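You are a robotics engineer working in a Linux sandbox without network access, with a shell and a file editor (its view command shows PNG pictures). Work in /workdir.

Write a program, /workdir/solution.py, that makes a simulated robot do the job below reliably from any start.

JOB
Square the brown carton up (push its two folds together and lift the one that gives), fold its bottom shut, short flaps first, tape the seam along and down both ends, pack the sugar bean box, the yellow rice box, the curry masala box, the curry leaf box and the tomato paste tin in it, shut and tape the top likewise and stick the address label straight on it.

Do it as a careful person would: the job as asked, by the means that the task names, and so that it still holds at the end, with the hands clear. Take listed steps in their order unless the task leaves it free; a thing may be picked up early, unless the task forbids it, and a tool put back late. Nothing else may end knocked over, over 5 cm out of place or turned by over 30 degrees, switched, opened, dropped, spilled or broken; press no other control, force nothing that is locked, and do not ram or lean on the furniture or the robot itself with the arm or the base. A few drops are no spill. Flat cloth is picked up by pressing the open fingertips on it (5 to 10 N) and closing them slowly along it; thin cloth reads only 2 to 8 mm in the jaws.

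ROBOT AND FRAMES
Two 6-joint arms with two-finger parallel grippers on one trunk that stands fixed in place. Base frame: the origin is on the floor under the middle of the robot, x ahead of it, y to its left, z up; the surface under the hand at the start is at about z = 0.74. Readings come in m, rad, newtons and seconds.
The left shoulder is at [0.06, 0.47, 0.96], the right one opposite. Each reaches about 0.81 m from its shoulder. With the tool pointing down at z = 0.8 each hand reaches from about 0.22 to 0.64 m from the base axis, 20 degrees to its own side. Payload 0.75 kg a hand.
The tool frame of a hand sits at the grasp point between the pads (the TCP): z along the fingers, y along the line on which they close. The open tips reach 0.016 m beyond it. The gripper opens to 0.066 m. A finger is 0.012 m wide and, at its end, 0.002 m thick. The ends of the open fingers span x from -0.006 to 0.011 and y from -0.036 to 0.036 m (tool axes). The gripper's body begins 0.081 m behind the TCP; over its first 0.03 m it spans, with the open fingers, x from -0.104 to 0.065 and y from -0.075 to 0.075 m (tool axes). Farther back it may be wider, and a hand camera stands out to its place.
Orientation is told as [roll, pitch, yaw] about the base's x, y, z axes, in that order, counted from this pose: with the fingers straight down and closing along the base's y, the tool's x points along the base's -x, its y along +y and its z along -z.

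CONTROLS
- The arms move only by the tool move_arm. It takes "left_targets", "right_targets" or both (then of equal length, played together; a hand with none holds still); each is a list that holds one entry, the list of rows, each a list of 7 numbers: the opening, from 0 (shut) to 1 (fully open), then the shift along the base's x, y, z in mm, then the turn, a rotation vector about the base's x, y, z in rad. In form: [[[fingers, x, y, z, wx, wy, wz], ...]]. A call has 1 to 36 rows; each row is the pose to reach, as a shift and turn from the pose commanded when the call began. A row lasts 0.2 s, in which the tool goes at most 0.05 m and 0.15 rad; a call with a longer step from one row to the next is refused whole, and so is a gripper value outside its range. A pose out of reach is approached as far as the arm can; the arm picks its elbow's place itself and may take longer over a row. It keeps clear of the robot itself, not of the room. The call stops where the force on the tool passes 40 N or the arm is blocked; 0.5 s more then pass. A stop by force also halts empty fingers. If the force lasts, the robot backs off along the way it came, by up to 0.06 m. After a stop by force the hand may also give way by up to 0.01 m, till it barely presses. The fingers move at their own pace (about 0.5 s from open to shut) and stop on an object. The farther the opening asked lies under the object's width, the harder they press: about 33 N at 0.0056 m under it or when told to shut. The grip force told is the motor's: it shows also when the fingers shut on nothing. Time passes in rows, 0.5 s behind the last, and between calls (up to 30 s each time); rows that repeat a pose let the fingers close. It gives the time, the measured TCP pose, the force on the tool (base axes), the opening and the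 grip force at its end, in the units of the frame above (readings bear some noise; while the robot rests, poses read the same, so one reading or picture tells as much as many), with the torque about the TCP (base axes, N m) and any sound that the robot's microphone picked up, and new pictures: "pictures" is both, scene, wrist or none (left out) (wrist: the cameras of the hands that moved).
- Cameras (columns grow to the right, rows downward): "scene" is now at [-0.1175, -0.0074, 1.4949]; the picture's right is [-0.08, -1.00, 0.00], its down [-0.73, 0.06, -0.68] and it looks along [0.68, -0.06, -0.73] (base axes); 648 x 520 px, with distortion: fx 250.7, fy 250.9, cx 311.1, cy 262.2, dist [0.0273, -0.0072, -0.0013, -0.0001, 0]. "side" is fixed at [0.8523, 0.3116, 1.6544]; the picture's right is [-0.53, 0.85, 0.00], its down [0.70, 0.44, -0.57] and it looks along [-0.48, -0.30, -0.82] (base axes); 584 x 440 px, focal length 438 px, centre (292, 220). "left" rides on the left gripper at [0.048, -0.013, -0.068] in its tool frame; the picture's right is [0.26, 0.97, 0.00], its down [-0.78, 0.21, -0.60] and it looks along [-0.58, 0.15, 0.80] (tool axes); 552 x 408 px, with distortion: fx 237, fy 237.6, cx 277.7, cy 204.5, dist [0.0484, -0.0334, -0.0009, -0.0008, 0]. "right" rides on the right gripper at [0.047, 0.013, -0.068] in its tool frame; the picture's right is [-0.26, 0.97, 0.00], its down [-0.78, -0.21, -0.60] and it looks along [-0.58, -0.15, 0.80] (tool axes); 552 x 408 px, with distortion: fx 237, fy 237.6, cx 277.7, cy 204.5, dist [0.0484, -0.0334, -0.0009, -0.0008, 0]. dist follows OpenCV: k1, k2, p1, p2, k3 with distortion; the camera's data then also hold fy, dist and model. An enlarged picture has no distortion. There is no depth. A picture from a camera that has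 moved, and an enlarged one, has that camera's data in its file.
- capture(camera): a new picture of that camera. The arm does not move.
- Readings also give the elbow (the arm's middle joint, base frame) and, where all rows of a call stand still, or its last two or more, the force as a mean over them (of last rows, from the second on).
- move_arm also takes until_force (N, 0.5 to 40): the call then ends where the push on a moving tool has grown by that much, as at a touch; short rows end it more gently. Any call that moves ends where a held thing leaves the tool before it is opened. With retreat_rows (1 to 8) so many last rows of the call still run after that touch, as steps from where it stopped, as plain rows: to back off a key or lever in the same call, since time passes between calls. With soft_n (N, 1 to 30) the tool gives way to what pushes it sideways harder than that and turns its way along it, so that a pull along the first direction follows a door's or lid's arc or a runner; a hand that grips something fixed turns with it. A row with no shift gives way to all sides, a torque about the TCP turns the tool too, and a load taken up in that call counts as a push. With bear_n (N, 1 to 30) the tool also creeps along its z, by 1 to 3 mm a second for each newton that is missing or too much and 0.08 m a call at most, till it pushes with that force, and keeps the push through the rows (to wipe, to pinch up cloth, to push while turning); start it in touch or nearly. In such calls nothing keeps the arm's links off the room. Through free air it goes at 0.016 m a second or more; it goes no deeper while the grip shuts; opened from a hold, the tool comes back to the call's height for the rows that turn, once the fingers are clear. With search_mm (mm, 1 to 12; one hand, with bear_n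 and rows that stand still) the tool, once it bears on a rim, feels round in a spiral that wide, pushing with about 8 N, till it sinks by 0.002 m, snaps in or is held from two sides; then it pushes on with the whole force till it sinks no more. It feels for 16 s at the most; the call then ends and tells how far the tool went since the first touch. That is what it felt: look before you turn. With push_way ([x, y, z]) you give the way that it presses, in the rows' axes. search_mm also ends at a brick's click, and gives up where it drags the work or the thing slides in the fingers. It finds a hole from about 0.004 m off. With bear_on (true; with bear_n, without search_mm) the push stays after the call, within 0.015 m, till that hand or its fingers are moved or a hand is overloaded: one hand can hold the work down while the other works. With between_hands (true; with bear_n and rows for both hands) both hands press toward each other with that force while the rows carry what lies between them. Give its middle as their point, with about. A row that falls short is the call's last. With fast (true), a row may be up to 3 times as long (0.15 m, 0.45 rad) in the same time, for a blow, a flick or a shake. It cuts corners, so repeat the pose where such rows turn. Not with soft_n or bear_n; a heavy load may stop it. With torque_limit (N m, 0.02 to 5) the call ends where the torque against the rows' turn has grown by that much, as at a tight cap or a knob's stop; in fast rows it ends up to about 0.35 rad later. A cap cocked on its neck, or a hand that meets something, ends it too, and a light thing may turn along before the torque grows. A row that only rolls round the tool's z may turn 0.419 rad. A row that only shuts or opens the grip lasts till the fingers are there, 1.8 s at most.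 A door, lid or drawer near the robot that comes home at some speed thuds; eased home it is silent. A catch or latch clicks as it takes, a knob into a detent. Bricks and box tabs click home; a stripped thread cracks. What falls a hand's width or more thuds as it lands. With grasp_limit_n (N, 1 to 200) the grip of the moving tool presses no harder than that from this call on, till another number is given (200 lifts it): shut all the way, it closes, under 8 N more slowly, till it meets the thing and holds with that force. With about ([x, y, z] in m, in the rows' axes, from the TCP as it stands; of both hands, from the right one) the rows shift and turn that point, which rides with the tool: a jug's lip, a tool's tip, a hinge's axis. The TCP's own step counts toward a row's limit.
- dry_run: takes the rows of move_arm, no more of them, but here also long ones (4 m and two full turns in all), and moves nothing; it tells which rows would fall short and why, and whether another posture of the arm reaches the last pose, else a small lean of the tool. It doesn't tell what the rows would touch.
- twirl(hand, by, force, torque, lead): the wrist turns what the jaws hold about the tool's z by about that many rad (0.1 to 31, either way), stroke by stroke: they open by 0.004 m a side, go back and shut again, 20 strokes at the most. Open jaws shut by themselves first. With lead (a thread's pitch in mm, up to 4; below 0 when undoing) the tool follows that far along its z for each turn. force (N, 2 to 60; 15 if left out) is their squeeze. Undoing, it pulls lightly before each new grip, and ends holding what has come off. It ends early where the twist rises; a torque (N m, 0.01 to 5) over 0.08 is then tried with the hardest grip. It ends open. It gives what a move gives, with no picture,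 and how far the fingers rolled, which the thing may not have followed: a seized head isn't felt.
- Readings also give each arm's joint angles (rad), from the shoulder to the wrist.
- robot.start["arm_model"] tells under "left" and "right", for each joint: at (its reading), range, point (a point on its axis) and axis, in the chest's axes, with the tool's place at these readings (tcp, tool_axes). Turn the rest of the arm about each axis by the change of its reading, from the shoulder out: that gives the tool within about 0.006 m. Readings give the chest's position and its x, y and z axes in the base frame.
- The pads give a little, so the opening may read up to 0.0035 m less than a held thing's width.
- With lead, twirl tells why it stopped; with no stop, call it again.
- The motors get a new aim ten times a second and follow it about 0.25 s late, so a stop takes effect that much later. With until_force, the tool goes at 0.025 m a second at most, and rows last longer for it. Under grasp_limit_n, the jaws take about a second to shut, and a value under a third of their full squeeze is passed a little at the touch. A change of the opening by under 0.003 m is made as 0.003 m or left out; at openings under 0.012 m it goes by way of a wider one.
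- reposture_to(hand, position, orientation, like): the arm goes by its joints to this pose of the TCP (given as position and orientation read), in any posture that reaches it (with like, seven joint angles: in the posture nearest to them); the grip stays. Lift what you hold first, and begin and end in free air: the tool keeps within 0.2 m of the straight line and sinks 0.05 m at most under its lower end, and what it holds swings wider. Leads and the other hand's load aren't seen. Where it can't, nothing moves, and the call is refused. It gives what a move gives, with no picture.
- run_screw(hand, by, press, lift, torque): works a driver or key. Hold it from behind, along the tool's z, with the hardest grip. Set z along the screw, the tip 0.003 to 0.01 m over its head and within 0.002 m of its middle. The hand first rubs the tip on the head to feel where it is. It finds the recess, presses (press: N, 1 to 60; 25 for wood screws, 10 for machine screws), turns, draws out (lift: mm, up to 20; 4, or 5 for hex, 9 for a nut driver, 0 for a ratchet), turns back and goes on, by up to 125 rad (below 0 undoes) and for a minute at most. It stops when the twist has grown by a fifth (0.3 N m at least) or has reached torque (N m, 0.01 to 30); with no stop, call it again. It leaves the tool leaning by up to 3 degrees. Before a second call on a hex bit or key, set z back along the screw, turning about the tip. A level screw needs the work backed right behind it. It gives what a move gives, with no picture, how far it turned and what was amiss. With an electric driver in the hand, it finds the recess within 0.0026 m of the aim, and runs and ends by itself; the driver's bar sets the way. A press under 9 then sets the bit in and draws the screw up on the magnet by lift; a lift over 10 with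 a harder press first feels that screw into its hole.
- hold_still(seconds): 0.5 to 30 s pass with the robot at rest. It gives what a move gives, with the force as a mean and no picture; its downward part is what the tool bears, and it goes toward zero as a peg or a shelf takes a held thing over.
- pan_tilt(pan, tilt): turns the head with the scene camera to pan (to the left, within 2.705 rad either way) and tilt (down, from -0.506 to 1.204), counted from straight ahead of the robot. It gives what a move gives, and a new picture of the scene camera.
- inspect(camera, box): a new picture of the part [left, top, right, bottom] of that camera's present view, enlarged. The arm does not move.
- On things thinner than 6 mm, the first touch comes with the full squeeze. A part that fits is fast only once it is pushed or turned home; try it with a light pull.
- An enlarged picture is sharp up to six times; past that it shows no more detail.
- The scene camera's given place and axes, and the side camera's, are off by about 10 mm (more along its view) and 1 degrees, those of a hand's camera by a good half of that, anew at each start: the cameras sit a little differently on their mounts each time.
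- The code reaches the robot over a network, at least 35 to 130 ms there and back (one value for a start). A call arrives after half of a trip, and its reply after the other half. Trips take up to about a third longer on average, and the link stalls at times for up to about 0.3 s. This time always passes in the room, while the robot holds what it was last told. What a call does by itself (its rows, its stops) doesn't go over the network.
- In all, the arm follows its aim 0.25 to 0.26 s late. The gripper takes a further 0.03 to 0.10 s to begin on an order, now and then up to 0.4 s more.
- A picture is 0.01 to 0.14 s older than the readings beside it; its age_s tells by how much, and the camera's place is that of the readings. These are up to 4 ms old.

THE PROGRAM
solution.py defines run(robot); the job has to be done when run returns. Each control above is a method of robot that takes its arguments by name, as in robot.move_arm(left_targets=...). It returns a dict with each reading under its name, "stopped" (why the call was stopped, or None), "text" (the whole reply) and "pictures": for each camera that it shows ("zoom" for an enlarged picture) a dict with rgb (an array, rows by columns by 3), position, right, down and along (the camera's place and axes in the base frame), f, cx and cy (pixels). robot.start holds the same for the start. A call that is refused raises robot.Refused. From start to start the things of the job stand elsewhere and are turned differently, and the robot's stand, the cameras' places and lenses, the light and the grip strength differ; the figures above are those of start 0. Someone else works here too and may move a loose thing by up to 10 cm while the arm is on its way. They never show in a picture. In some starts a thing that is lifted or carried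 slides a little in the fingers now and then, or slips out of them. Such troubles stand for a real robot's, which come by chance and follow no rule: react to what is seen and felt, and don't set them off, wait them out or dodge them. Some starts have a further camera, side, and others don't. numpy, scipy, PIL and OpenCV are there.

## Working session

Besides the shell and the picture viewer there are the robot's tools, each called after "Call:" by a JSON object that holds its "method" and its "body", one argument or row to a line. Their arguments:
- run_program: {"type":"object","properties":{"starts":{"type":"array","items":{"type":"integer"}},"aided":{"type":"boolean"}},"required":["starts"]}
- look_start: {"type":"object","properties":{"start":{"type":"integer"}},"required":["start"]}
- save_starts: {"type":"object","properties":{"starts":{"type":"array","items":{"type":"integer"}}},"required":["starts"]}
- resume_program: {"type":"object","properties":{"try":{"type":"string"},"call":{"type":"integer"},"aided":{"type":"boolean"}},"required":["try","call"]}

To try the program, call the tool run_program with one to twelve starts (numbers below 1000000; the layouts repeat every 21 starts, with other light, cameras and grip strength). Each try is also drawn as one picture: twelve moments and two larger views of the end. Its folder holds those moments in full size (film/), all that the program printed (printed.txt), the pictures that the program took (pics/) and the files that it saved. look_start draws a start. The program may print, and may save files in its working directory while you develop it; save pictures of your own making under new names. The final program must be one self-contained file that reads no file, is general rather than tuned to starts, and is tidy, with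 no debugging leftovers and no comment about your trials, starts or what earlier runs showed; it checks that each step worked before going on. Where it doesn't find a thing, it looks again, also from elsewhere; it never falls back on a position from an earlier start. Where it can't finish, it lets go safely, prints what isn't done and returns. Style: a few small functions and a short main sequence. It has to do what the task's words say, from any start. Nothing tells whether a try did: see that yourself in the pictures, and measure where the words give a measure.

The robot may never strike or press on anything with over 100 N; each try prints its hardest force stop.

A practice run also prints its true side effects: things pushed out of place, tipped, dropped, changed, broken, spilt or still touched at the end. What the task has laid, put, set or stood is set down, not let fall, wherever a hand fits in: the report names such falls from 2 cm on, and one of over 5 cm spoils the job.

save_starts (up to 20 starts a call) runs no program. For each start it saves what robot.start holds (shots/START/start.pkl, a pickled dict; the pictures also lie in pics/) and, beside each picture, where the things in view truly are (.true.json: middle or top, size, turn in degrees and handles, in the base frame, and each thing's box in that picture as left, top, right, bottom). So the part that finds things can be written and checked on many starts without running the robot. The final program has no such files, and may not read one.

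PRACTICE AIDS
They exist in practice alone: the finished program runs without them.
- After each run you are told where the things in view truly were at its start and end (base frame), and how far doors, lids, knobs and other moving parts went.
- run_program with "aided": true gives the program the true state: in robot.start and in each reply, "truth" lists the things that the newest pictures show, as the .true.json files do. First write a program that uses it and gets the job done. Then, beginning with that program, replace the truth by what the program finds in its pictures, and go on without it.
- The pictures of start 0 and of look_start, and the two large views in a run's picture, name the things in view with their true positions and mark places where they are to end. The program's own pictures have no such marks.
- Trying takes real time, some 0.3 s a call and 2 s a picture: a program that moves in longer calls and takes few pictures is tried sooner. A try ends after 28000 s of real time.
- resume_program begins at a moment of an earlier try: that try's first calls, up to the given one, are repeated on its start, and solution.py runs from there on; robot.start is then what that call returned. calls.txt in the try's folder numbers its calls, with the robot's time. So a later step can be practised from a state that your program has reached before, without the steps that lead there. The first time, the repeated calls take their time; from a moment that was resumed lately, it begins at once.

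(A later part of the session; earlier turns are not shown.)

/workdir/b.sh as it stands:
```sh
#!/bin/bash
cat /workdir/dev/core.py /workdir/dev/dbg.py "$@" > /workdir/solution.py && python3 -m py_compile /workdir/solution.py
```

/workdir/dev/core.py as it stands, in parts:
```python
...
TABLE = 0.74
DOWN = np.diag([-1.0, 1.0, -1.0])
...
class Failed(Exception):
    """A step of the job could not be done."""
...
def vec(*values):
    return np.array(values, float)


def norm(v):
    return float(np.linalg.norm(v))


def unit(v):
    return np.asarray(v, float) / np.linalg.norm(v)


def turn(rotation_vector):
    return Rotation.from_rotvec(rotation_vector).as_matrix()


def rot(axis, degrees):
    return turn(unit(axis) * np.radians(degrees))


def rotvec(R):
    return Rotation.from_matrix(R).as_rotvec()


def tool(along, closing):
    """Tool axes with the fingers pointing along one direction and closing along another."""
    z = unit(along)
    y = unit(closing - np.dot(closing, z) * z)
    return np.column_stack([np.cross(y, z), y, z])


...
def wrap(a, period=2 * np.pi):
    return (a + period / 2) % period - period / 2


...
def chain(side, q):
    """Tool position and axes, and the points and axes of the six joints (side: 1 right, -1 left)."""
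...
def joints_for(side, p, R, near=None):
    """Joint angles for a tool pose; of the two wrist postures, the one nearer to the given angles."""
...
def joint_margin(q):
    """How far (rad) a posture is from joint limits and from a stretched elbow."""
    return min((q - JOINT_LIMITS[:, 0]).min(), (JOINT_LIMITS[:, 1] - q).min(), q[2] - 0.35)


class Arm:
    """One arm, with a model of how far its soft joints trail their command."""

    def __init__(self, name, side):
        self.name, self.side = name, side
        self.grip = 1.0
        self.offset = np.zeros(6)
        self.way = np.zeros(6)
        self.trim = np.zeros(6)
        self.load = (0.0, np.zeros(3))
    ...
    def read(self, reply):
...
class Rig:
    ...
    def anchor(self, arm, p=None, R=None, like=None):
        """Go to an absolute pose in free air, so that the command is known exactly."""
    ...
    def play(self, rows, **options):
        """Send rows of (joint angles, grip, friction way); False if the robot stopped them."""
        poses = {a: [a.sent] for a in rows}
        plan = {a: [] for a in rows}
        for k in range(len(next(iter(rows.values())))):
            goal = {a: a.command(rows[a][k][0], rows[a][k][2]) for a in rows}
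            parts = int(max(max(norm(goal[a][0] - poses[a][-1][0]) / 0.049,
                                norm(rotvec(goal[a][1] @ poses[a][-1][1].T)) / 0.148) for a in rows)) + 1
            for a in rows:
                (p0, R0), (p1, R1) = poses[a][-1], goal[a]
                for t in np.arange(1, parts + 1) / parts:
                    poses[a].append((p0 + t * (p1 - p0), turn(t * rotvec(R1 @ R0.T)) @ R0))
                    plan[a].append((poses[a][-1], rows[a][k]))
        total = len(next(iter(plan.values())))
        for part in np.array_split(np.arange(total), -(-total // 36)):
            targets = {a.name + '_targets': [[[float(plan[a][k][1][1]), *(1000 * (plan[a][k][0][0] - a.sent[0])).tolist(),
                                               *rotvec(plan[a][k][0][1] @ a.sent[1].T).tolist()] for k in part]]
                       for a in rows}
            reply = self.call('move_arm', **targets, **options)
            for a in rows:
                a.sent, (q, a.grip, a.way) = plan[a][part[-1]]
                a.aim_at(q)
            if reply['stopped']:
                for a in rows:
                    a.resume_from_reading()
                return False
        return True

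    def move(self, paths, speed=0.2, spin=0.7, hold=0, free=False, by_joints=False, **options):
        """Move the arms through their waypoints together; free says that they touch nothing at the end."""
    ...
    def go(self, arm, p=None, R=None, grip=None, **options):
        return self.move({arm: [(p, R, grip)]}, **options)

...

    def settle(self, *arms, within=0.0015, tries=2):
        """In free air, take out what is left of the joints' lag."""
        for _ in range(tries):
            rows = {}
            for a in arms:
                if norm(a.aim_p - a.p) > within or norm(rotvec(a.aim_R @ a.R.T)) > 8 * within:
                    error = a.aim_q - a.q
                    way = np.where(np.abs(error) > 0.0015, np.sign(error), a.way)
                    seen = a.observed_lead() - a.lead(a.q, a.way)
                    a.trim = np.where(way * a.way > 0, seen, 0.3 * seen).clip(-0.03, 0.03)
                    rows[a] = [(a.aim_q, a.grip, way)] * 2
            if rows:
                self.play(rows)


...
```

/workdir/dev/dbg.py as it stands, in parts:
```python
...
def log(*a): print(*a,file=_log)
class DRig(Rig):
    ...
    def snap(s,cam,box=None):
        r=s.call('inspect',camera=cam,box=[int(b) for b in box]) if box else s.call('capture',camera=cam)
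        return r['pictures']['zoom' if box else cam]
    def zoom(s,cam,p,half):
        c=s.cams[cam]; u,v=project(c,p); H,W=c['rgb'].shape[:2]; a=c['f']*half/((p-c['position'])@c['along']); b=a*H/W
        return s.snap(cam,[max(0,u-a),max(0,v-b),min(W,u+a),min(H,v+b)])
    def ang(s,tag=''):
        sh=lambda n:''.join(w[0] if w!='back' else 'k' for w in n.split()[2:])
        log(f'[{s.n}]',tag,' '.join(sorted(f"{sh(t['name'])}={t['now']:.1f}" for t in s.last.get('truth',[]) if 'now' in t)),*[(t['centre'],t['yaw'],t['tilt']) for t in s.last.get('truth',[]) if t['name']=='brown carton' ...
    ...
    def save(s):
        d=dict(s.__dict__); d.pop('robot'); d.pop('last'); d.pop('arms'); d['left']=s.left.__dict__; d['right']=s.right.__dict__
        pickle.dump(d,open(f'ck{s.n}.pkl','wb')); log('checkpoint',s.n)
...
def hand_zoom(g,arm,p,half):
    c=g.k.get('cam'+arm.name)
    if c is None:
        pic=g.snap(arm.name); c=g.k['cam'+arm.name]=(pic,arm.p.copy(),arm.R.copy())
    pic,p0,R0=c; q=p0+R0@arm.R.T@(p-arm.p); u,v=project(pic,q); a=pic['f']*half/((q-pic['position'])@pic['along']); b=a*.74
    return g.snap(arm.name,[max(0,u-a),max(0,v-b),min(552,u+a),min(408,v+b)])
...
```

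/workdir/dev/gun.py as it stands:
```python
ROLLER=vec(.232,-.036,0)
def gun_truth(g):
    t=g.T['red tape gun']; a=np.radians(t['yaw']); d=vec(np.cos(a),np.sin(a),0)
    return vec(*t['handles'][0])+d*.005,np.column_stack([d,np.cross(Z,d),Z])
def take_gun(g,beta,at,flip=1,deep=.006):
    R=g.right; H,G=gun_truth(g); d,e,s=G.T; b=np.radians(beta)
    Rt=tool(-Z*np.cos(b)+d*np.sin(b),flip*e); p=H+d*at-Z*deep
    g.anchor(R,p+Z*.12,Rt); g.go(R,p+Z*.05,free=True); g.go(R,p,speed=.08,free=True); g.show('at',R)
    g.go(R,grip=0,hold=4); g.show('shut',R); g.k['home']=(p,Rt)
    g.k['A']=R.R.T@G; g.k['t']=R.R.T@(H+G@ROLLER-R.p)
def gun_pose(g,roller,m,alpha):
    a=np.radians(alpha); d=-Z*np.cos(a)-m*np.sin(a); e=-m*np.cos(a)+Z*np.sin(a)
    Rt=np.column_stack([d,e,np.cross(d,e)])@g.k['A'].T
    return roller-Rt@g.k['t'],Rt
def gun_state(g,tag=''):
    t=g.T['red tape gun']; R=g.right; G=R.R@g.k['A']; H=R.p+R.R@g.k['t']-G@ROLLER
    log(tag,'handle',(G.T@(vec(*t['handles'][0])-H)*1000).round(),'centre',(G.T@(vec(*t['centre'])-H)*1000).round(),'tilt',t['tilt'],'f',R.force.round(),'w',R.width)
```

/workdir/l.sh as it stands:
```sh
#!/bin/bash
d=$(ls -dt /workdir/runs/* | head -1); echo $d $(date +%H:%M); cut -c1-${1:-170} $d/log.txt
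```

```bash
cd /workdir && ./l.sh 200; UP=1 python3 mont.py last '*zoom' 5 380
```

```text
/workdir/runs/020_start11 23:39
[19] near roller [ 0.459 -0.12   0.774] dp[-0.  0. -2.] handle [ -6. -12.  -7.] centre [ 88.   5. -10.] tilt 90 f [-0.  0. -2.] w 0.0217
[21] 0 roller [ 0.459 -0.12   0.766] dp[-1.  0. -0.] handle [ -5. -12.  -6.] centre [ 88.   6. -11.] tilt 90 f [ 0.  0. -1.] w 0.0217
[24] -8 roller [ 0.462 -0.117  0.764] dp[0. 1. 5.] handle [ -6. -12.  -7.] centre [ 87.   5. -10.] tilt 90 f [ 1. -1.  4.] w 0.0217
checkpoint 24
[27] 42 roller [ 0.424 -0.119  0.763] dp[1. 1. 5.] handle [ -7. -12.  -7.] centre [ 87.   5. -10.] tilt 90 f [ 7.  3. -3.] w 0.0217
[30] 34 roller [ 0.342 -0.118  0.762] dp[1. 1. 3.] handle [ -8. -12.  -6.] centre [ 85.   7. -10.] tilt 91 f [ 5.  4. -4.] w 0.0217
checkpoint 30
[32] a0 roller [ 0.34  -0.116  0.765] dp[1. 2. 7.] handle [ -1. -11.  -5.] centre [93.  7. -6.] tilt 91 f [-4. -1.  2.] w 0.0217
[34] a-20 roller [ 0.338 -0.115  0.767] dp[1. 1. 7.] handle [ 3. -6. -5.] centre [96. 11. -4.] tilt 90 f [-6. -3.  2.] w 0.0217
[37] a-35 roller [ 0.338 -0.116  0.768] dp[1. 0. 8.] handle [ 5. -3. -5.] centre [98. 13. -3.] tilt 89 f [-6. -2.  2.] w 0.0217
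[40] up roller [ 0.342 -0.119  0.796] dp[ 1. -1.  0.] handle [ 5. -2. -6.] centre [98. 15. -3.] tilt 89 f [ 0.  0. -7.] w 0.0217
checkpoint 40
/workdir/runs/020_start11 14
```

View /workdir/tmp/m.png

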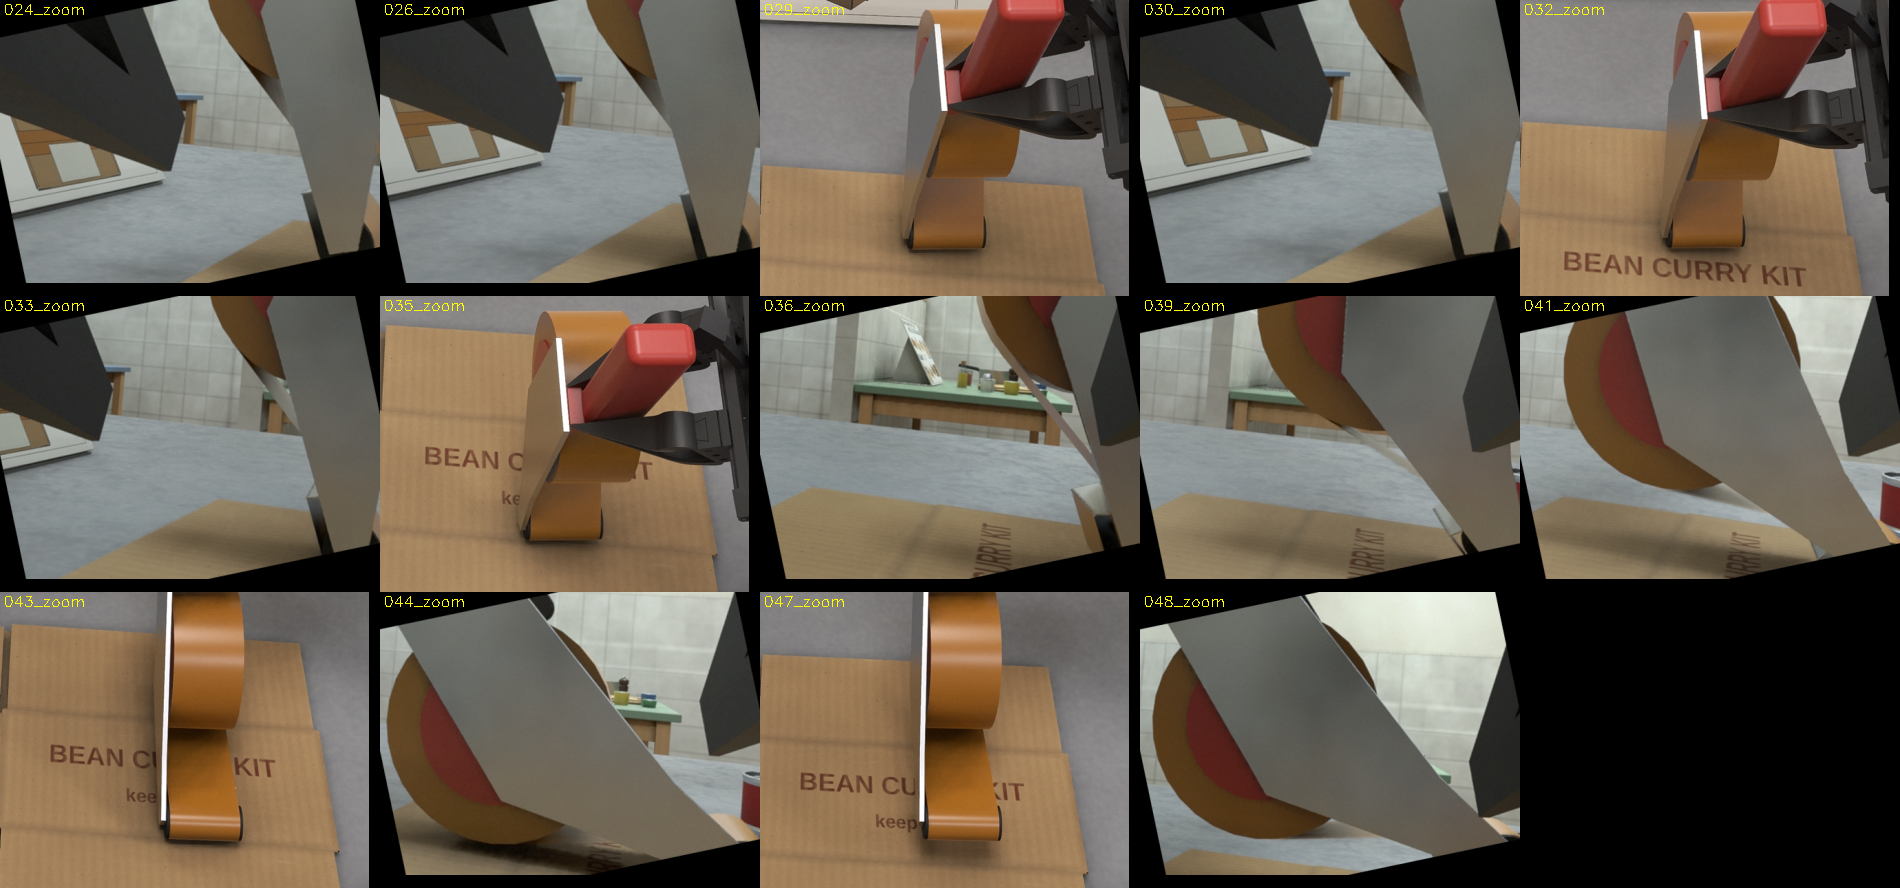

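```bash
cd /workdir && cat > dev/e14.py <<'EOF'
def run(robot):
    g=DRig(robot,'020_start11/ck24'); L,R=g.arms
    m=-X; top=.7535; y=-.12
    g.go(L,vec(.39,.09,.90),tool(-Y-1.3*Z,X))
    def look(tag,sc=False):
        c=R.p+R.R@g.k['t']
        if sc: g.zoom('scene',c+Z*.01+X*.03,.13)
        hand_zoom(g,L,vec(.39,y,.77),.13) ; gun_state(g,f'[{g.n}] {tag} roller {c.round(3)} dp{((R.p-R.aim_p)*1000).round()}')
    to=lambda x,h,a,**k: g.go(R,*gun_pose(g,vec(x,y,top+.0125+h),m,a),**{'speed':.04,'spin':.3,**k})
    to(.46,.01,0); to(.42,.01,0); to(.42,-.02,0,hold=8); look('press')
    to(.35,-.02,0); look('35')
    to(.35,.03,0); look('up')
    to(.35,.01,-33); to(.35,-.015,-33,hold=8); look('press')
    to(.31,-.015,-33); look('31')
    to(.31,.03,-33); look('up')
    to(.33,.01,0); to(.33,-.02,0,hold=4); to(.42,-.02,0); look('fwd')
    to(.42,.03,0); look('up')
    to(.42,.01,45); to(.42,-.012,45,hold=8); look('45')
    to(.35,-.012,45); look('45 35')
    to(.35,.03,45); look('up',1)
EOF
./b.sh dev/gun.py dev/e14.py
```

```text
(no output)
```

Call:
{"method": "resume_program", "body": {
  "try": "020_start11",
  "call": 24,
  "aided": true
}}

```text
start 11: the program ran to its end; ended at 72 s after 30 calls; force stops 0; side effects: pk gun is still touched; picture: runs/021_start11/film.png
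truly, at the start (base frame, m): brown carton middle [0.376, 0.075, 0.742], turned -90.0 degrees; sugar bean box middle [0.261, 0.299, 0.761], turned -174.0 degrees; brown carton inside top [0.331, 0.075, 0.828], turned -90.0 degrees; yellow rice box middle [0.339, 0.416, 0.761], turned -121.0 degrees; curry masala box middle [0.463, 0.358, 0.755], turned 91.0 degrees; curry leaf box middle [0.564, 0.127, 0.754], turned -107.0 degrees; tomato paste tin middle [0.271, -0.285, 0.759], turned -90.0 degrees; address label middle [0.591, 0.3, 0.815], turned -90.0 degrees; brown carton back wall middle [0.376, -0.095, 0.752], turned to 178.0 degrees (shut 90.0, open 0.0); brown carton back bottom flap middle [0.282, -0.095, 0.752], turned to 0.0 degrees (shut 90.0, open 0.0); brown carton right bottom flap middle [0.286, -0.13, 0.745], turned to -0.0 degrees (shut 90.0, open 0.0); brown carton back top flap middle [0.47, -0.095, 0.752], turned to 0.0 degrees (shut 90.0, open 0.0); brown carton right top flap middle [0.466, -0.13, 0.745], turned to -0.0 degrees (shut 90.0, open 0.0); brown carton front bottom flap middle [0.282, 0.075, 0.742], turned to 0.0 degrees (shut 90.0, open 0.0); brown carton left wall middle [0.376, 0.11, 0.749], turned to 2.0 degrees (shut 90.0, open 0.0); brown carton left bottom flap middle [0.286, 0.11, 0.749], turned to 0.0 degrees (shut 90.0, open 0.0)
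truly, at the end (base frame, m): sugar bean box middle [0.261, 0.299, 0.761], turned -174.0 degrees; brown carton inside top [0.331, 0.075, 0.828], turned -90.0 degrees; yellow rice box middle [0.339, 0.416, 0.761], turned -121.0 degrees; curry masala box middle [0.463, 0.358, 0.755], turned 91.0 degrees; curry leaf box middle [0.564, 0.127, 0.754], turned -107.0 degrees; tomato paste tin middle [0.271, -0.285, 0.759], turned -90.0 degrees; address label middle [0.591, 0.3, 0.815], turned -90.0 degrees; red tape gun middle [0.273, -0.107, 0.938], turned 4.0 degrees; brown carton left wall middle [0.376, 0.11, 0.749], turned to 2.0 degrees (shut 90.0, open 0.0); brown carton left top flap middle [0.466, 0.11, 0.749], turned to 0.0 degrees (shut 90.0, open 0.0); brown carton front top flap middle [0.47, 0.075, 0.742], turned to 0.0 degrees (shut 90.0, open 0.0); brown carton left bottom flap middle [0.286, 0.11, 0.749], turned to 0.0 degrees (shut 90.0, open 0.0); brown carton back bottom flap middle [0.282, -0.095, 0.751], turned to 0.2 degrees (shut 90.0, open 0.0); brown carton front bottom flap middle [0.282, 0.075, 0.742], turned to 0.0 degrees (shut 90.0, open 0.0); brown carton right bottom flap middle [0.286, -0.13, 0.745], turned to 0.1 degrees (shut 90.0, open 0.0); brown carton back wall middle [0.376, -0.095, 0.752], turned to 178.0 degrees (shut 90.0, open 0.0)
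truly, parts that move: brown carton back wall turns from 90 (shut) to 0 (open) degrees: 178 at the start, 178 to 178 on the way, 178 at the end; brown carton back bottom flap turns from 90 (shut) to 0 (open) degrees: 0 at the start, 0 to 0.4 on the way, 0.2 at the end; brown carton right bottom flap turns from 90 (shut) to 0 (open) degrees: -0 at the start, -0 to 0.1 on the way, 0.1 at the end; brown carton back top flap turns from 90 (shut) to 0 (open) degrees: 0 at the start, 0 to 0.4 on the way, 0.4 at the end; brown carton right top flap turns from 90 (shut) to 0 (open) degrees: -0 at the start, -0 to -0 on the way, -0 at the end; brown carton front bottom flap turns from 90 (shut) to 0 (open) degrees: 0 at the start, 0 to 0 on the way, 0 at the end; brown carton left wall turns from 90 (shut) to 0 (open) degrees: 2 at the start, 2 to 2 on the way, 2 at the end; brown carton left bottom flap turns from 90 (shut) to 0 (open) degrees: 0 at the start, 0 to 0 on the way, 0 at the end
```

```bash
cd /workdir && ./l.sh 200; UP=1 python3 mont.py last '*zoom' 4 420
```

```text
/workdir/runs/021_start11 23:42
[29] press roller [ 0.422 -0.108  0.765] dp[ 2.  4. 19.] handle [-1. -9. -8.] centre [93.  7. -5.] tilt 90 f [ 3. -1. 13.] w 0.0217
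[31] 35 roller [ 0.358 -0.111  0.764] dp[ 4.  2. 19.] handle [ -2. -10.  -8.] centre [92.  6. -5.] tilt 90 f [6. 1. 6.] w 0.0217
[33] up roller [ 0.348 -0.119  0.796] dp[-1.  1. -1.] handle [-0. -9. -7.] centre [92.  8. -4.] tilt 88 f [-0.  1. -7.] w 0.0217
[36] press roller [ 0.349 -0.114  0.764] dp[ 2.  1. 10.] handle [ 4. -1. -8.] centre [97. 13. -2.] tilt 88 f [-0. -0.  6.] w 0.022
[38] 31 roller [ 0.31  -0.116  0.762] dp[2. 1. 9.] handle [ 4. -2. -8.] centre [98. 11. -1.] tilt 88 f [ 8.  2. -2.] w 0.022
[40] up roller [ 0.31  -0.12   0.796] dp[0. 0. 0.] handle [ 4. -3. -7.] centre [97. 13. -2.] tilt 88 f [-0.  1. -8.] w 0.022
[44] fwd roller [ 0.416 -0.11   0.761] dp[ 1.  3. 14.] handle [ -2.  -6. -12.] centre [93.  5. -2.] tilt 86 f [-7. -2.  7.] w 0.0227
[46] up roller [ 0.419 -0.121  0.796] dp[ 1. -0. -1.] handle [-1. -7. -8.] centre [93.  8. -5.] tilt 87 f [ 0. -0. -8.] w 0.022
[49] 45 roller [ 0.422 -0.117  0.758] dp[-0.  1.  3.] handle [-16.  -8. -10.] centre [ 78.   9. -15.] tilt 90 f [0. 1. 2.] w 0.0217
[51] 45 35 roller [ 0.352 -0.118  0.757] dp[1. 0. 2.] handle [-17.  -8.  -8.] centre [ 77.   9. -13.] tilt 90 f [ 3.  4. -6.] w 0.0217
[54] up roller [ 0.348 -0.119  0.794] dp[-1.  0. -1.] handle [-16.  -7.  -8.] centre [ 77.  11. -13.] tilt 90 f [  0.   0. -10.] w 0.0217
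/workdir/runs/021_start11 13
```

View /workdir/tmp/m.png

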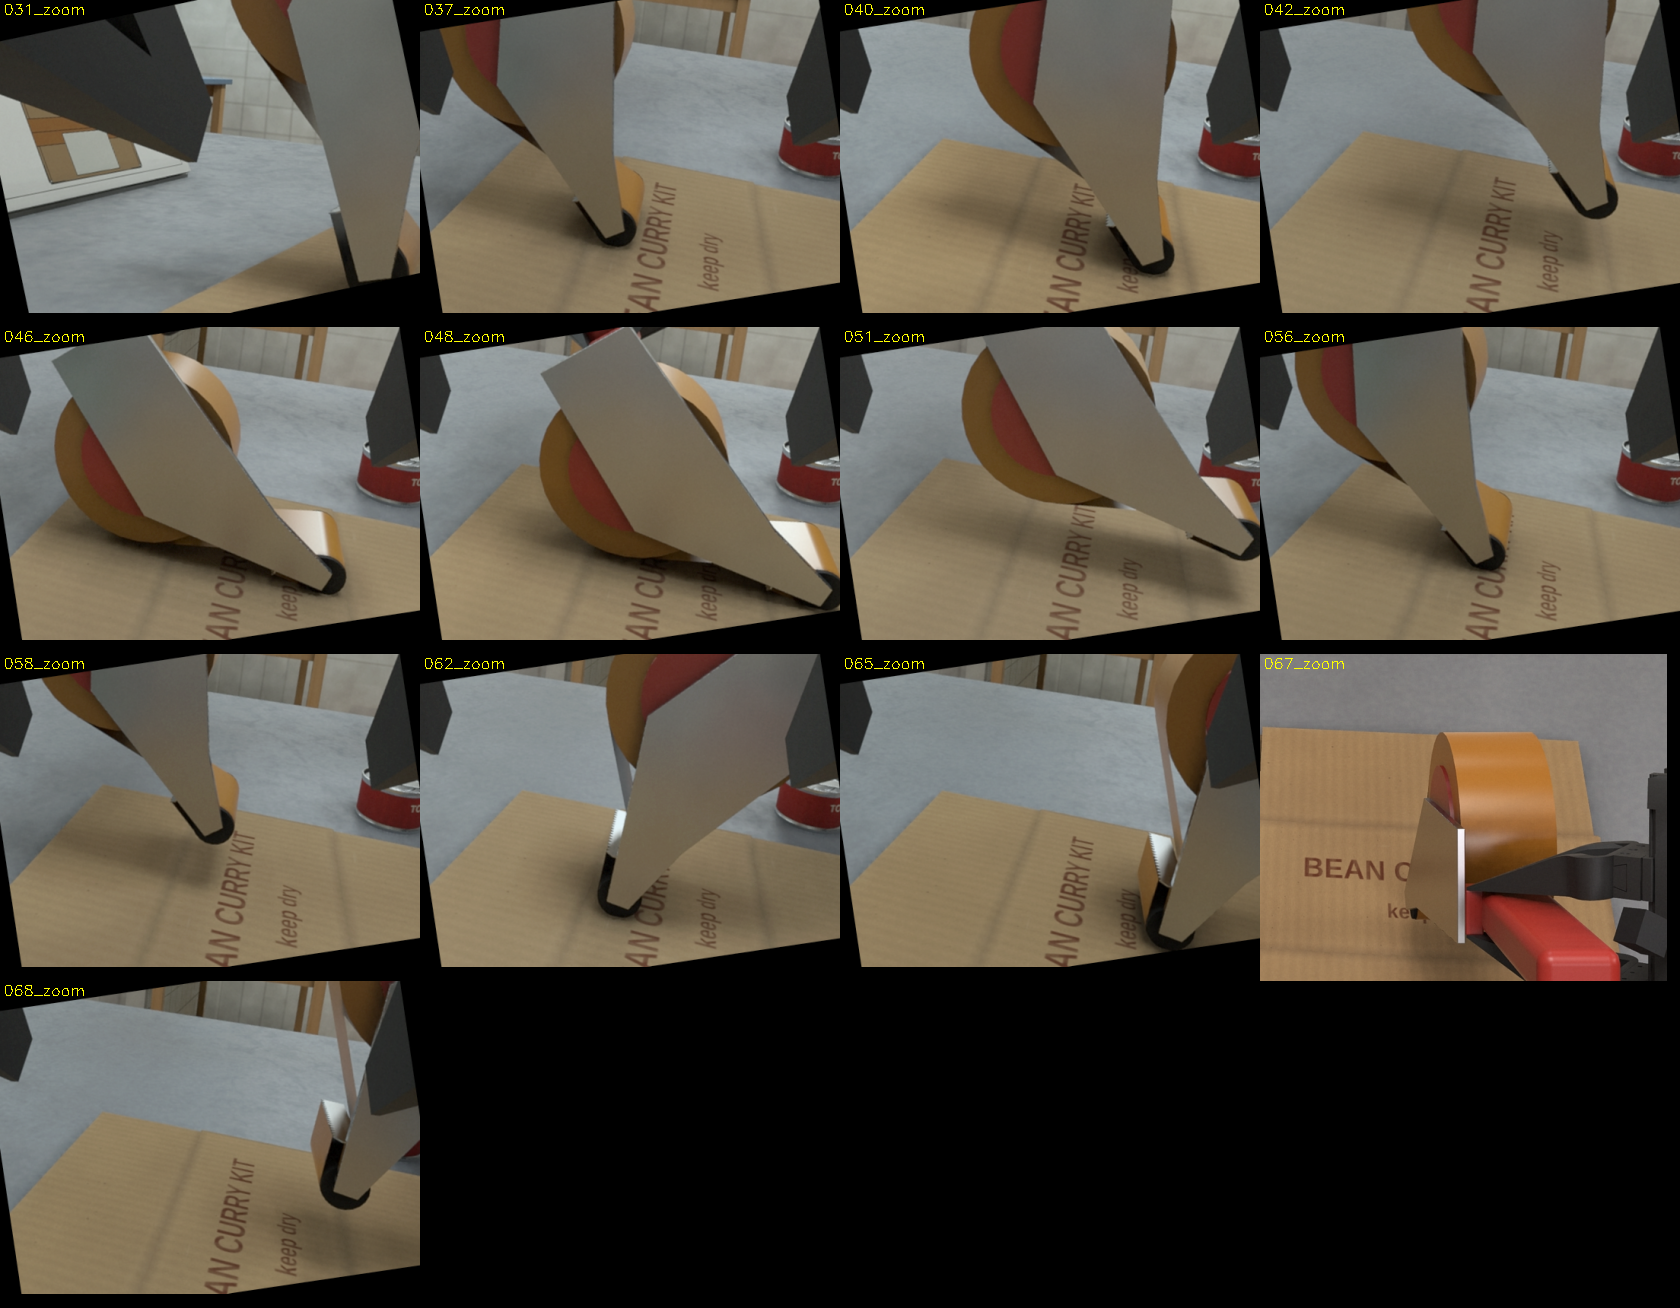

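```bash
cd /workdir
cat > dev/box.py <<'EOF'
def box_truth(g,snap=True):
    if snap: g.snap('scene')
    T={t['name'].replace('brown carton ',''):t for t in g.last['truth']}
    if 'back wall' in T:
        t=T['back wall']; c=vec(*t['centre']); b=unit(t['axis']); u=vec(*t['pivot'])-c; u=unit(u-b*(u@b)); w=np.cross(u,b)
        if 'brown carton' in T:
            if w@(c-vec(*T['brown carton']['centre']))<0: w=-w
            return (c+vec(*T['brown carton']['centre']))/2,u,w,b
        return c-.085*w,u,w,b
    for n,s in (('left wall',1),('right wall',-1)):
        if n in T:
            t=T[n]; c=vec(*t['centre']); b=unit(t['axis']); w=s*(vec(*t['pivot'])-c); w=unit(w-b*(w@b)); u=np.cross(b,w)
            return c+s*.12*u,u,w,b
    raise Failed(str(list(T)))
def best_roll(arm,p,along,closing,up=None):
    c=[tool(along,s*closing) for s in (1,-1)]
    if up is not None: return max(c,key=lambda R:-R[:,0]@up)
    return min(c,key=lambda R:norm(joints_for(arm.side,p,R,arm.aim_q)-arm.aim_q))
def travel(g,goals,z=1.08,**k):
    """goals: {arm:(p,R,grip)} via a high point"""
    g.move({a:[(vec(*a.aim_p[:2],max(z,a.aim_p[2])),)] for a in goals},speed=.25)
    g.move({a:[(vec(*t[0][:2],max(z,t[0][2])),t[1],t[2])] for a,t in goals.items()},by_joints=True,spin=.7)
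    g.move({a:[t] for a,t in goals.items()},free=True,**k)
def clamp_turn(g,O,half,axis,w0,degrees,O1,lift,at=None,tau=35,yaw=0):
    """Press both hands on the walls at O -/+ half*axis (left, right), turn about axis, set down at O1."""
    L,R=g.arms; at=O if at is None else at; c=np.cross(axis,w0); t=np.radians(tau); sg={L:1,R:-1}
    Rs={a:best_roll(a,at,sg[a]*axis*np.cos(t)-w0*np.sin(t),c,up=w0) for a in g.arms}
    pos=lambda a,gap:at-sg[a]*axis*(half+gap)-.016*Rs[a][:,2]
    travel(g,{a:(pos(a,.03),Rs[a],1) for a in g.arms})
    g.move({a:[(pos(a,.008),)] for a in g.arms},speed=.05,free=True); gap=.0
    lag=lambda ax:sum(sg[a]*(a.aim_p-a.p)@ax for a in g.arms)
    for k in range(6):
        g.move({a:[(pos(a,gap),)] for a in g.arms},speed=.04); log('lag',gap,round(lag(axis),4),L.force,R.force)
        if lag(axis)>.011: break
        gap-=min(.006,(.014-lag(axis))/2)
    def at_(f,h):
        Q=rot(Z,yaw*f)@rot(axis,degrees*f); o=O+(O1-O)*f; o[2]=h
        return {a:(o+Q@(pos(a,gap)-O),Q@Rs[a]) for a in g.arms},Q@axis
    n=int(abs(degrees)/30+.5) or 1
    steps=[[(0,O[2]+lift*.6)]]+[[((k+j/3)/n,max(O[2]+lift*(.6+.4*min(1,(k+j/3))),0)) for j in (1,2,3)] for k in range(n)]+[[(1,O1[2])]]
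    for st in steps:
        P=[at_(*s)[0] for s in st]; ax=at_(*st[-1])[1]
        g.move({a:[p[a] for p in P] for a in g.arms},speed=.1,spin=.5); l=lag(ax); gap+=(l-.013)/3
        o,u,w,b=box_truth(g); log('turn',st[-1],'lag',round(l,4),o.round(3),u.round(2),b.round(2),L.q.round(1),R.q.round(1))
    g.move({a:[(a.aim_p-sg[a]*ax*.04,)] for a in g.arms},speed=.06)
EOF
cat > dev/e15.py <<'EOF'
def run(robot):
    g=DRig(robot,'015_start11/ck56'); L,R=g.arms
    g.anchor(R,vec(.33,-.3,1.05),DOWN)
    O,u,w,b=box_truth(g); log(O,u,w,b)
    look=lambda tag:(g.zoom('scene',vec(.36,0,.86),.3),g.ang(tag))
    w0=unit(Z+b)
    clamp_turn(g,O,.122,u,w0,90*np.sign(np.cross(b,Z)@u),vec(.36,-.02,TABLE+.1365),.09,at=O+Z*.015)
    look('stood'); g.save()
EOF
./b.sh dev/gun.py dev/box.py dev/e15.py
```

```text
(no output)
```

Call:
{"method": "resume_program", "body": {
  "try": "015_start11",
  "call": 56,
  "aided": true
}}

```text
start 11: the program ran to its end; ended at 123 s after 24 calls; force stops 2, the hardest at 53 N; side effects: none; picture: runs/022_start11/film.png
truly, at the start (base frame, m): brown carton middle [0.376, 0.075, 0.742], turned -90.0 degrees; sugar bean box middle [0.261, 0.299, 0.761], turned -174.0 degrees; brown carton inside top [0.331, 0.075, 0.828], turned -90.0 degrees; yellow rice box middle [0.339, 0.416, 0.761], turned -121.0 degrees; curry masala box middle [0.463, 0.358, 0.755], turned 91.0 degrees; curry leaf box middle [0.564, 0.127, 0.754], turned -107.0 degrees; tomato paste tin middle [0.271, -0.285, 0.759], turned -90.0 degrees; address label middle [0.591, 0.3, 0.815], turned -90.0 degrees; brown carton back wall middle [0.376, -0.095, 0.752], turned to 178.0 degrees (shut 90.0, open 0.0); brown carton back bottom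 flap middle [0.282, -0.095, 0.752], turned to 0.0 degrees (shut 90.0, open 0.0); brown carton right bottom flap middle [0.286, -0.13, 0.745], turned to -0.0 degrees (shut 90.0, open 0.0); brown carton back top flap middle [0.47, -0.095, 0.752], turned to 0.0 degrees (shut 90.0, open 0.0); brown carton right top flap middle [0.466, -0.13, 0.745], turned to -0.0 degrees (shut 90.0, open 0.0); brown carton front bottom flap middle [0.282, 0.075, 0.742], turned to 0.0 degrees (shut 90.0, open 0.0); brown carton left wall middle [0.376, 0.11, 0.749], turned to 2.0 degrees (shut 90.0, open 0.0); brown carton left bottom flap middle [0.286, 0.11, 0.749], turned to 0.0 degrees (shut 90.0, open 0.0)
truly, at the end (base frame, m): brown carton middle [0.386, 0.017, 0.742], turned -87.0 degrees; sugar bean box middle [0.261, 0.299, 0.761], turned -174.0 degrees; brown carton inside top [0.342, 0.014, 0.828], turned -87.0 degrees; yellow rice box middle [0.339, 0.416, 0.761], turned -121.0 degrees; curry masala box middle [0.463, 0.358, 0.755], turned 91.0 degrees; curry leaf box middle [0.564, 0.127, 0.754], turned -107.0 degrees; tomato paste tin middle [0.271, -0.285, 0.759], turned -90.0 degrees; address label middle [0.591, 0.3, 0.815], turned -90.0 degrees; brown carton back wall middle [0.386, 0.024, 0.915], turned to 87.6 degrees (shut 90.0, open 0.0); brown carton back top flap middle [0.48, 0.029, 0.915], turned to 0.0 degrees (shut 90.0, open 0.0); brown carton back bottom flap middle [0.292, 0.019, 0.915], turned to 0.0 degrees (shut 90.0, open 0.0); brown carton right wall middle [0.392, -0.101, 0.829], turned to 92.5 degrees (shut 90.0, open 0.0); brown carton right bottom flap middle [0.302, -0.106, 0.828], turned to -0.0 degrees (shut 90.0, open 0.0); brown carton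 left wall middle [0.38, 0.142, 0.829], turned to 92.5 degrees (shut 90.0, open 0.0); brown carton right top flap middle [0.482, -0.097, 0.828], turned to -0.0 degrees (shut 90.0, open 0.0); brown carton left top flap middle [0.47, 0.146, 0.829], turned to 0.0 degrees (shut 90.0, open 0.0)
truly, parts that move: brown carton back wall turns from 90 (shut) to 0 (open) degrees: 178 at the start, 45 to 178 on the way, 87.6 at the end; brown carton back bottom flap turns from 90 (shut) to 0 (open) degrees: 0 at the start, 0 to 0 on the way, 0 at the end; brown carton right bottom flap turns from 90 (shut) to 0 (open) degrees: -0 at the start, -0 to -0 on the way, -0 at the end; brown carton back top flap turns from 90 (shut) to 0 (open) degrees: 0 at the start, 0 to 0 on the way, 0 at the end; brown carton right top flap turns from 90 (shut) to 0 (open) degrees: -0 at the start, -0 to -0 on the way, -0 at the end; brown carton front bottom flap turns from 90 (shut) to 0 (open) degrees: 0 at the start, 0 to 0.2 on the way, 0.2 at the end; brown carton left wall turns from 90 (shut) to 0 (open) degrees: 2 at the start, 2 to 135 on the way, 92.5 at the end; brown carton left bottom flap turns from 90 (shut) to 0 (open) degrees: 0 at the start, 0 to 0 on the way, 0 at the end
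```

```bash
cd /workdir && ./l.sh 200; python3 mont.py last '0[7-9]*scene,*zoom' 4 420
```

```text
/workdir/runs/022_start11 23:45
[0.386  0.0205 0.8285] [ 0.0499 -0.9986 -0.0166] [ 0.0008 -0.0166  0.9999] [-0.9988 -0.0499  0.    ]
[61]  text: ['left hand out of reach, approached as far as the arm can: row 4 (row 4: joint 6 at its end (1 is at the shoulder); short by 0.03 m and 0.017 rad)', 'right hand out of reach, approached a
lag 0.0 0.0035 [-3.1  4.5 -0.5] [-3.2 -4.5  0.6]
lag -0.005256374328711549 0.0026 [-2.9  3.7  0.1] [-4.5 -4.4  0.7]
lag -0.010943481047024806 0.0038 [-3.4  3.4  0.9] [-3.7 -3.5  1.1]
lag -0.01606220996483943 0.0031 [-3.   3.8  1. ] [-3.  -4.1  1. ]
lag -0.021508817145313913 0.0025 [-2.7  3.8  0.9] [-2.1 -3.2  0.9]
lag -0.027239197136871462 0.003 [-3.   4.8 -0.3] [-3.2 -4.   0.8]
turn (0, np.float64(0.8825000000000001)) lag -0.004 [0.386 0.02  0.828] [ 0.05 -1.   -0.02] [-1.   -0.05  0.  ] [ 0.7 -0.1  2.1  1.5  0.3 -2.6] [ 0.7  0.   2.   1.6  0.4 -2.6]
turn (0.3333333333333333, np.float64(0.9185)) lag 0.0014 [0.386 0.02  0.828] [ 0.05 -1.   -0.02] [-1.   -0.05  0.  ] [ 0.6 -0.   1.8  0.9  0.8 -1.5] [ 0.6  0.1  1.7  1.   0.9 -1.6]
turn (0.6666666666666666, np.float64(0.9185)) lag 0.0022 [0.386 0.02  0.828] [ 0.05 -1.   -0.02] [-1.   -0.05  0.  ] [ 0.6  0.2  1.6  1.   1.1 -1.2] [ 0.5  0.2  1.5  1.   1.2 -1.3]
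turn (1.0, np.float64(0.9185)) lag 0.0016 [0.386 0.02  0.828] [ 0.05 -1.   -0.02] [-1.   -0.05  0.  ] [ 0.5  0.4  1.4  1.2  1.4 -0.8] [ 0.5  0.4  1.4  1.2  1.5 -0.9]
turn (1, np.float64(0.8765000000000001)) lag 0.0016 [0.386 0.02  0.828] [ 0.05 -1.   -0.02] [-1.   -0.05  0.  ] [ 0.5  0.4  1.5  1.2  1.3 -0.9] [ 0.5  0.4  1.5  1.2  1.5 -1. ]
[80] stood kbf=0.0 ktf=0.0 kw=87.6 lbf=0.0 ltf=0.0 lw=92.5 rbf=-0.0 rtf=-0.0 rw=92.5 ([0.386, 0.017, 0.742], -87.0, 0)
checkpoint 80
/workdir/runs/022_start11 8
```

View /workdir/tmp/m.png

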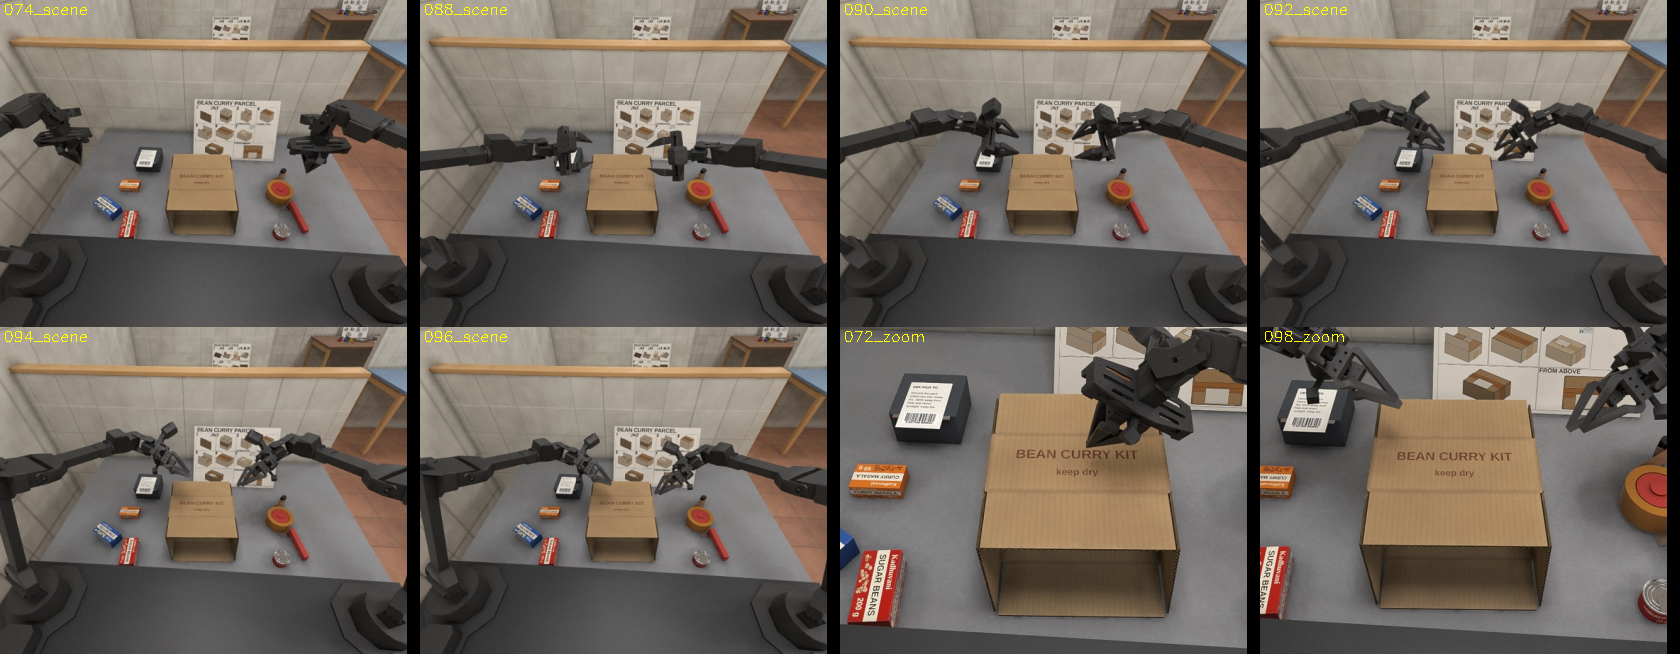

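```bash
cd /workdir && python3 - <<'EOF'
s=open('dev/core.py').read()
s=s.replace('''class Arm:
    """One arm''','''def follow(side, poses, q):
    """Joint angles along straight lines through the poses from posture q, and the margin of that way."""
    way, worst = [q], joint_margin(q)
    for p1, R1 in poses:
        p0, R0 = chain(side, q)[:2]
        spin = rotvec(R1 @ R0.T)
        count = int(max(norm(p1 - p0) / 0.03, norm(spin) / 0.12)) + 1
        for t in np.arange(1, count + 1) / count:
            last, q = q, joints_for(side, p0 + t * (p1 - p0), turn(t * spin) @ R0, q)
            worst = min(worst, joint_margin(q), 0.6 - np.abs(q - last).max())
        way.append(q)
    return way[1:], worst


def posture(side, poses):
    """The wrist posture at the first pose from which all the poses are best reached, and its margin."""
    q = joints_for(side, *poses[0])
    options = [q, wrap(q * [1, 1, 1, 1, -1, 1] + [0, 0, 0, np.pi, 0, np.pi])]
    margins = [follow(side, poses, q)[1] for q in options]
    best = int(np.argmax([min(m, 0.3) - 0.01 * np.abs(q[[3, 5]]).sum() for m, q in zip(margins, options)]))
    return options[best], margins[best]


class Arm:
    """One arm''')
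s=s.replace("if reply['stopped']:\n                for a in rows:","if reply['stopped'] or 'out of reach' in reply['text']:\n                for a in rows:")
s=s.replace('''    def settle(self''','''    def glide(self, arm, p, R, like=None):
        """Through free air: straight where the wrist allows it, else by the joints."""
        (q,), margin = follow(arm.side, [(p, R)], arm.aim_q)
        if margin > 0.05 and (like is None or norm(q - like) < 0.1):
            if not self.go(arm, p, R, speed=0.25, free=True):
                raise Failed(f'the {arm.name} hand was stopped on its way')
        else:
            self.anchor(arm, p, R, posture(arm.side, [(p, R)])[0] if like is None else like)

    def reach(self, arm, poses, grip=None, height=1.08):
        """Travel above everything to the first of the poses, in a posture that suits them all."""
        p, R = poses[0]
        above = vec(p[0], p[1], max(height, p[2]))
        q, margin = posture(arm.side, poses)
        if margin < 0:
            raise Failed(f'the {arm.name} hand cannot reach {np.round(p, 2)}')
        if arm.aim_p[2] < height - 0.01:
            self.glide(arm, vec(arm.aim_p[0], arm.aim_p[1], height), arm.aim_R)
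        if grip is not None and grip != arm.grip:
            self.go(arm, grip=grip)
        high = joints_for(arm.side, above, R, q)
        self.glide(arm, above, R, high if joint_margin(high) > 0.05 else None)
        self.glide(arm, p, R, q)

    def settle(self''')
open('dev/core.py','w').write(s)
s=open('dev/box.py').read()
a=s.index('def travel'); b=s.index('def clamp_turn'); s=s[:a]+s[b:]
s=s.replace("    travel(g,{a:(pos(a,.03),Rs[a],1) for a in g.arms})\n","""    gap=0
    def at_(f,h):
        Q=rot(Z,yaw*f)@rot(axis,degrees*f); o=O+(O1-O)*f; o[2]=h
        return {a:(o+Q@(pos(a,gap)-O),Q@Rs[a]) for a in g.arms},Q@axis
    for a in g.arms: g.reach(a,[(pos(a,.03),Rs[a])]+[at_(f,O[2]+lift)[0][a] for f in (0,.25,.5,.75,1)],1)
""")
i=s.rindex('    def at_'); j=s.index('    n=int'); s=s[:i]+s[j:]
open('dev/box.py','w').write(s)
EOF
./b.sh dev/gun.py dev/box.py dev/e15.py
```

```text
(no output)
```

Call:
{"method": "resume_program", "body": {
  "try": "015_start11",
  "call": 56,
  "aided": true
}}

```text
start 11: the program ran to its end; ended at 127 s after 26 calls; force stops 0; side effects: none; picture: runs/023_start11/film.png
truly, at the start (base frame, m): brown carton middle [0.376, 0.075, 0.742], turned -90.0 degrees; sugar bean box middle [0.261, 0.299, 0.761], turned -174.0 degrees; brown carton inside top [0.331, 0.075, 0.828], turned -90.0 degrees; yellow rice box middle [0.339, 0.416, 0.761], turned -121.0 degrees; curry masala box middle [0.463, 0.358, 0.755], turned 91.0 degrees; curry leaf box middle [0.564, 0.127, 0.754], turned -107.0 degrees; tomato paste tin middle [0.271, -0.285, 0.759], turned -90.0 degrees; address label middle [0.591, 0.3, 0.815], turned -90.0 degrees; brown carton back wall middle [0.376, -0.095, 0.752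], turned to 178.0 degrees (shut 90.0, open 0.0); brown carton back bottom flap middle [0.282, -0.095, 0.752], turned to 0.0 degrees (shut 90.0, open 0.0); brown carton right bottom flap middle [0.286, -0.13, 0.745], turned to -0.0 degrees (shut 90.0, open 0.0); brown carton back top flap middle [0.47, -0.095, 0.752], turned to 0.0 degrees (shut 90.0, open 0.0); brown carton right top flap middle [0.466, -0.13, 0.745], turned to -0.0 degrees (shut 90.0, open 0.0); brown carton front bottom flap middle [0.282, 0.075, 0.742], turned to 0.0 degrees (shut 90.0, open 0.0); brown carton left wall middle [0.376, 0.11, 0.749], turned to 2.0 degrees (shut 90.0, open 0.0); brown carton left bottom flap middle [0.286, 0.11, 0.749], turned to 0.0 degrees (shut 90.0, open 0.0)
truly, at the end (base frame, m): brown carton middle [0.381, -0.02, 0.742], turned -86.0 degrees; sugar bean box middle [0.261, 0.299, 0.761], turned -174.0 degrees; yellow rice box middle [0.339, 0.416, 0.761], turned -121.0 degrees; curry masala box middle [0.463, 0.358, 0.755], turned 91.0 degrees; curry leaf box middle [0.564, 0.127, 0.754], turned -107.0 degrees; tomato paste tin middle [0.271, -0.285, 0.759], turned -90.0 degrees; address label middle [0.591, 0.3, 0.815], turned -90.0 degrees; brown carton right wall middle [0.391, -0.139, 0.829], turned to 91.5 degrees (shut 90.0, open 0.0); brown carton left wall middle [0.372, 0.104, 0.829], turned to 91.5 degrees (shut 90.0, open 0.0); brown carton right bottom flap middle [0.301, -0.146, 0.829], turned to -0.0 degrees (shut 90.0, open 0.0); brown carton left top flap middle [0.461, 0.111, 0.829], turned to 0.0 degrees (shut 90.0, open 0.0); brown carton right top flap middle [0.48, -0.132, 0.829], turned to -0.0 degrees (shut 90.0, open 0.0); brown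 carton left bottom flap middle [0.282, 0.097, 0.829], turned to 0.0 degrees (shut 90.0, open 0.0); brown carton back wall middle [0.381, -0.015, 0.915], turned to 88.5 degrees (shut 90.0, open 0.0); brown carton back top flap middle [0.474, -0.008, 0.915], turned to 0.2 degrees (shut 90.0, open 0.0); brown carton back bottom flap middle [0.287, -0.022, 0.915], turned to 0.2 degrees (shut 90.0, open 0.0)
truly, parts that move: brown carton back wall turns from 90 (shut) to 0 (open) degrees: 178 at the start, 51.8 to 178 on the way, 88.5 at the end; brown carton back bottom flap turns from 90 (shut) to 0 (open) degrees: 0 at the start, 0 to 0.2 on the way, 0.2 at the end; brown carton right bottom flap turns from 90 (shut) to 0 (open) degrees: -0 at the start, -0 to -0 on the way, -0 at the end; brown carton back top flap turns from 90 (shut) to 0 (open) degrees: 0 at the start, 0 to 0.2 on the way, 0.2 at the end; brown carton right top flap turns from 90 (shut) to 0 (open) degrees: -0 at the start, -0 to -0 on the way, -0 at the end; brown carton front bottom flap turns from 90 (shut) to 0 (open) degrees: 0 at the start, 0 to 0.1 on the way, 0.1 at the end; brown carton left wall turns from 90 (shut) to 0 (open) degrees: 2 at the start, 2 to 128.2 on the way, 91.5 at the end; brown carton left bottom flap turns from 90 (shut) to 0 (open) degrees: 0 at the start, 0 to 0 on the way, 0 at the end
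```

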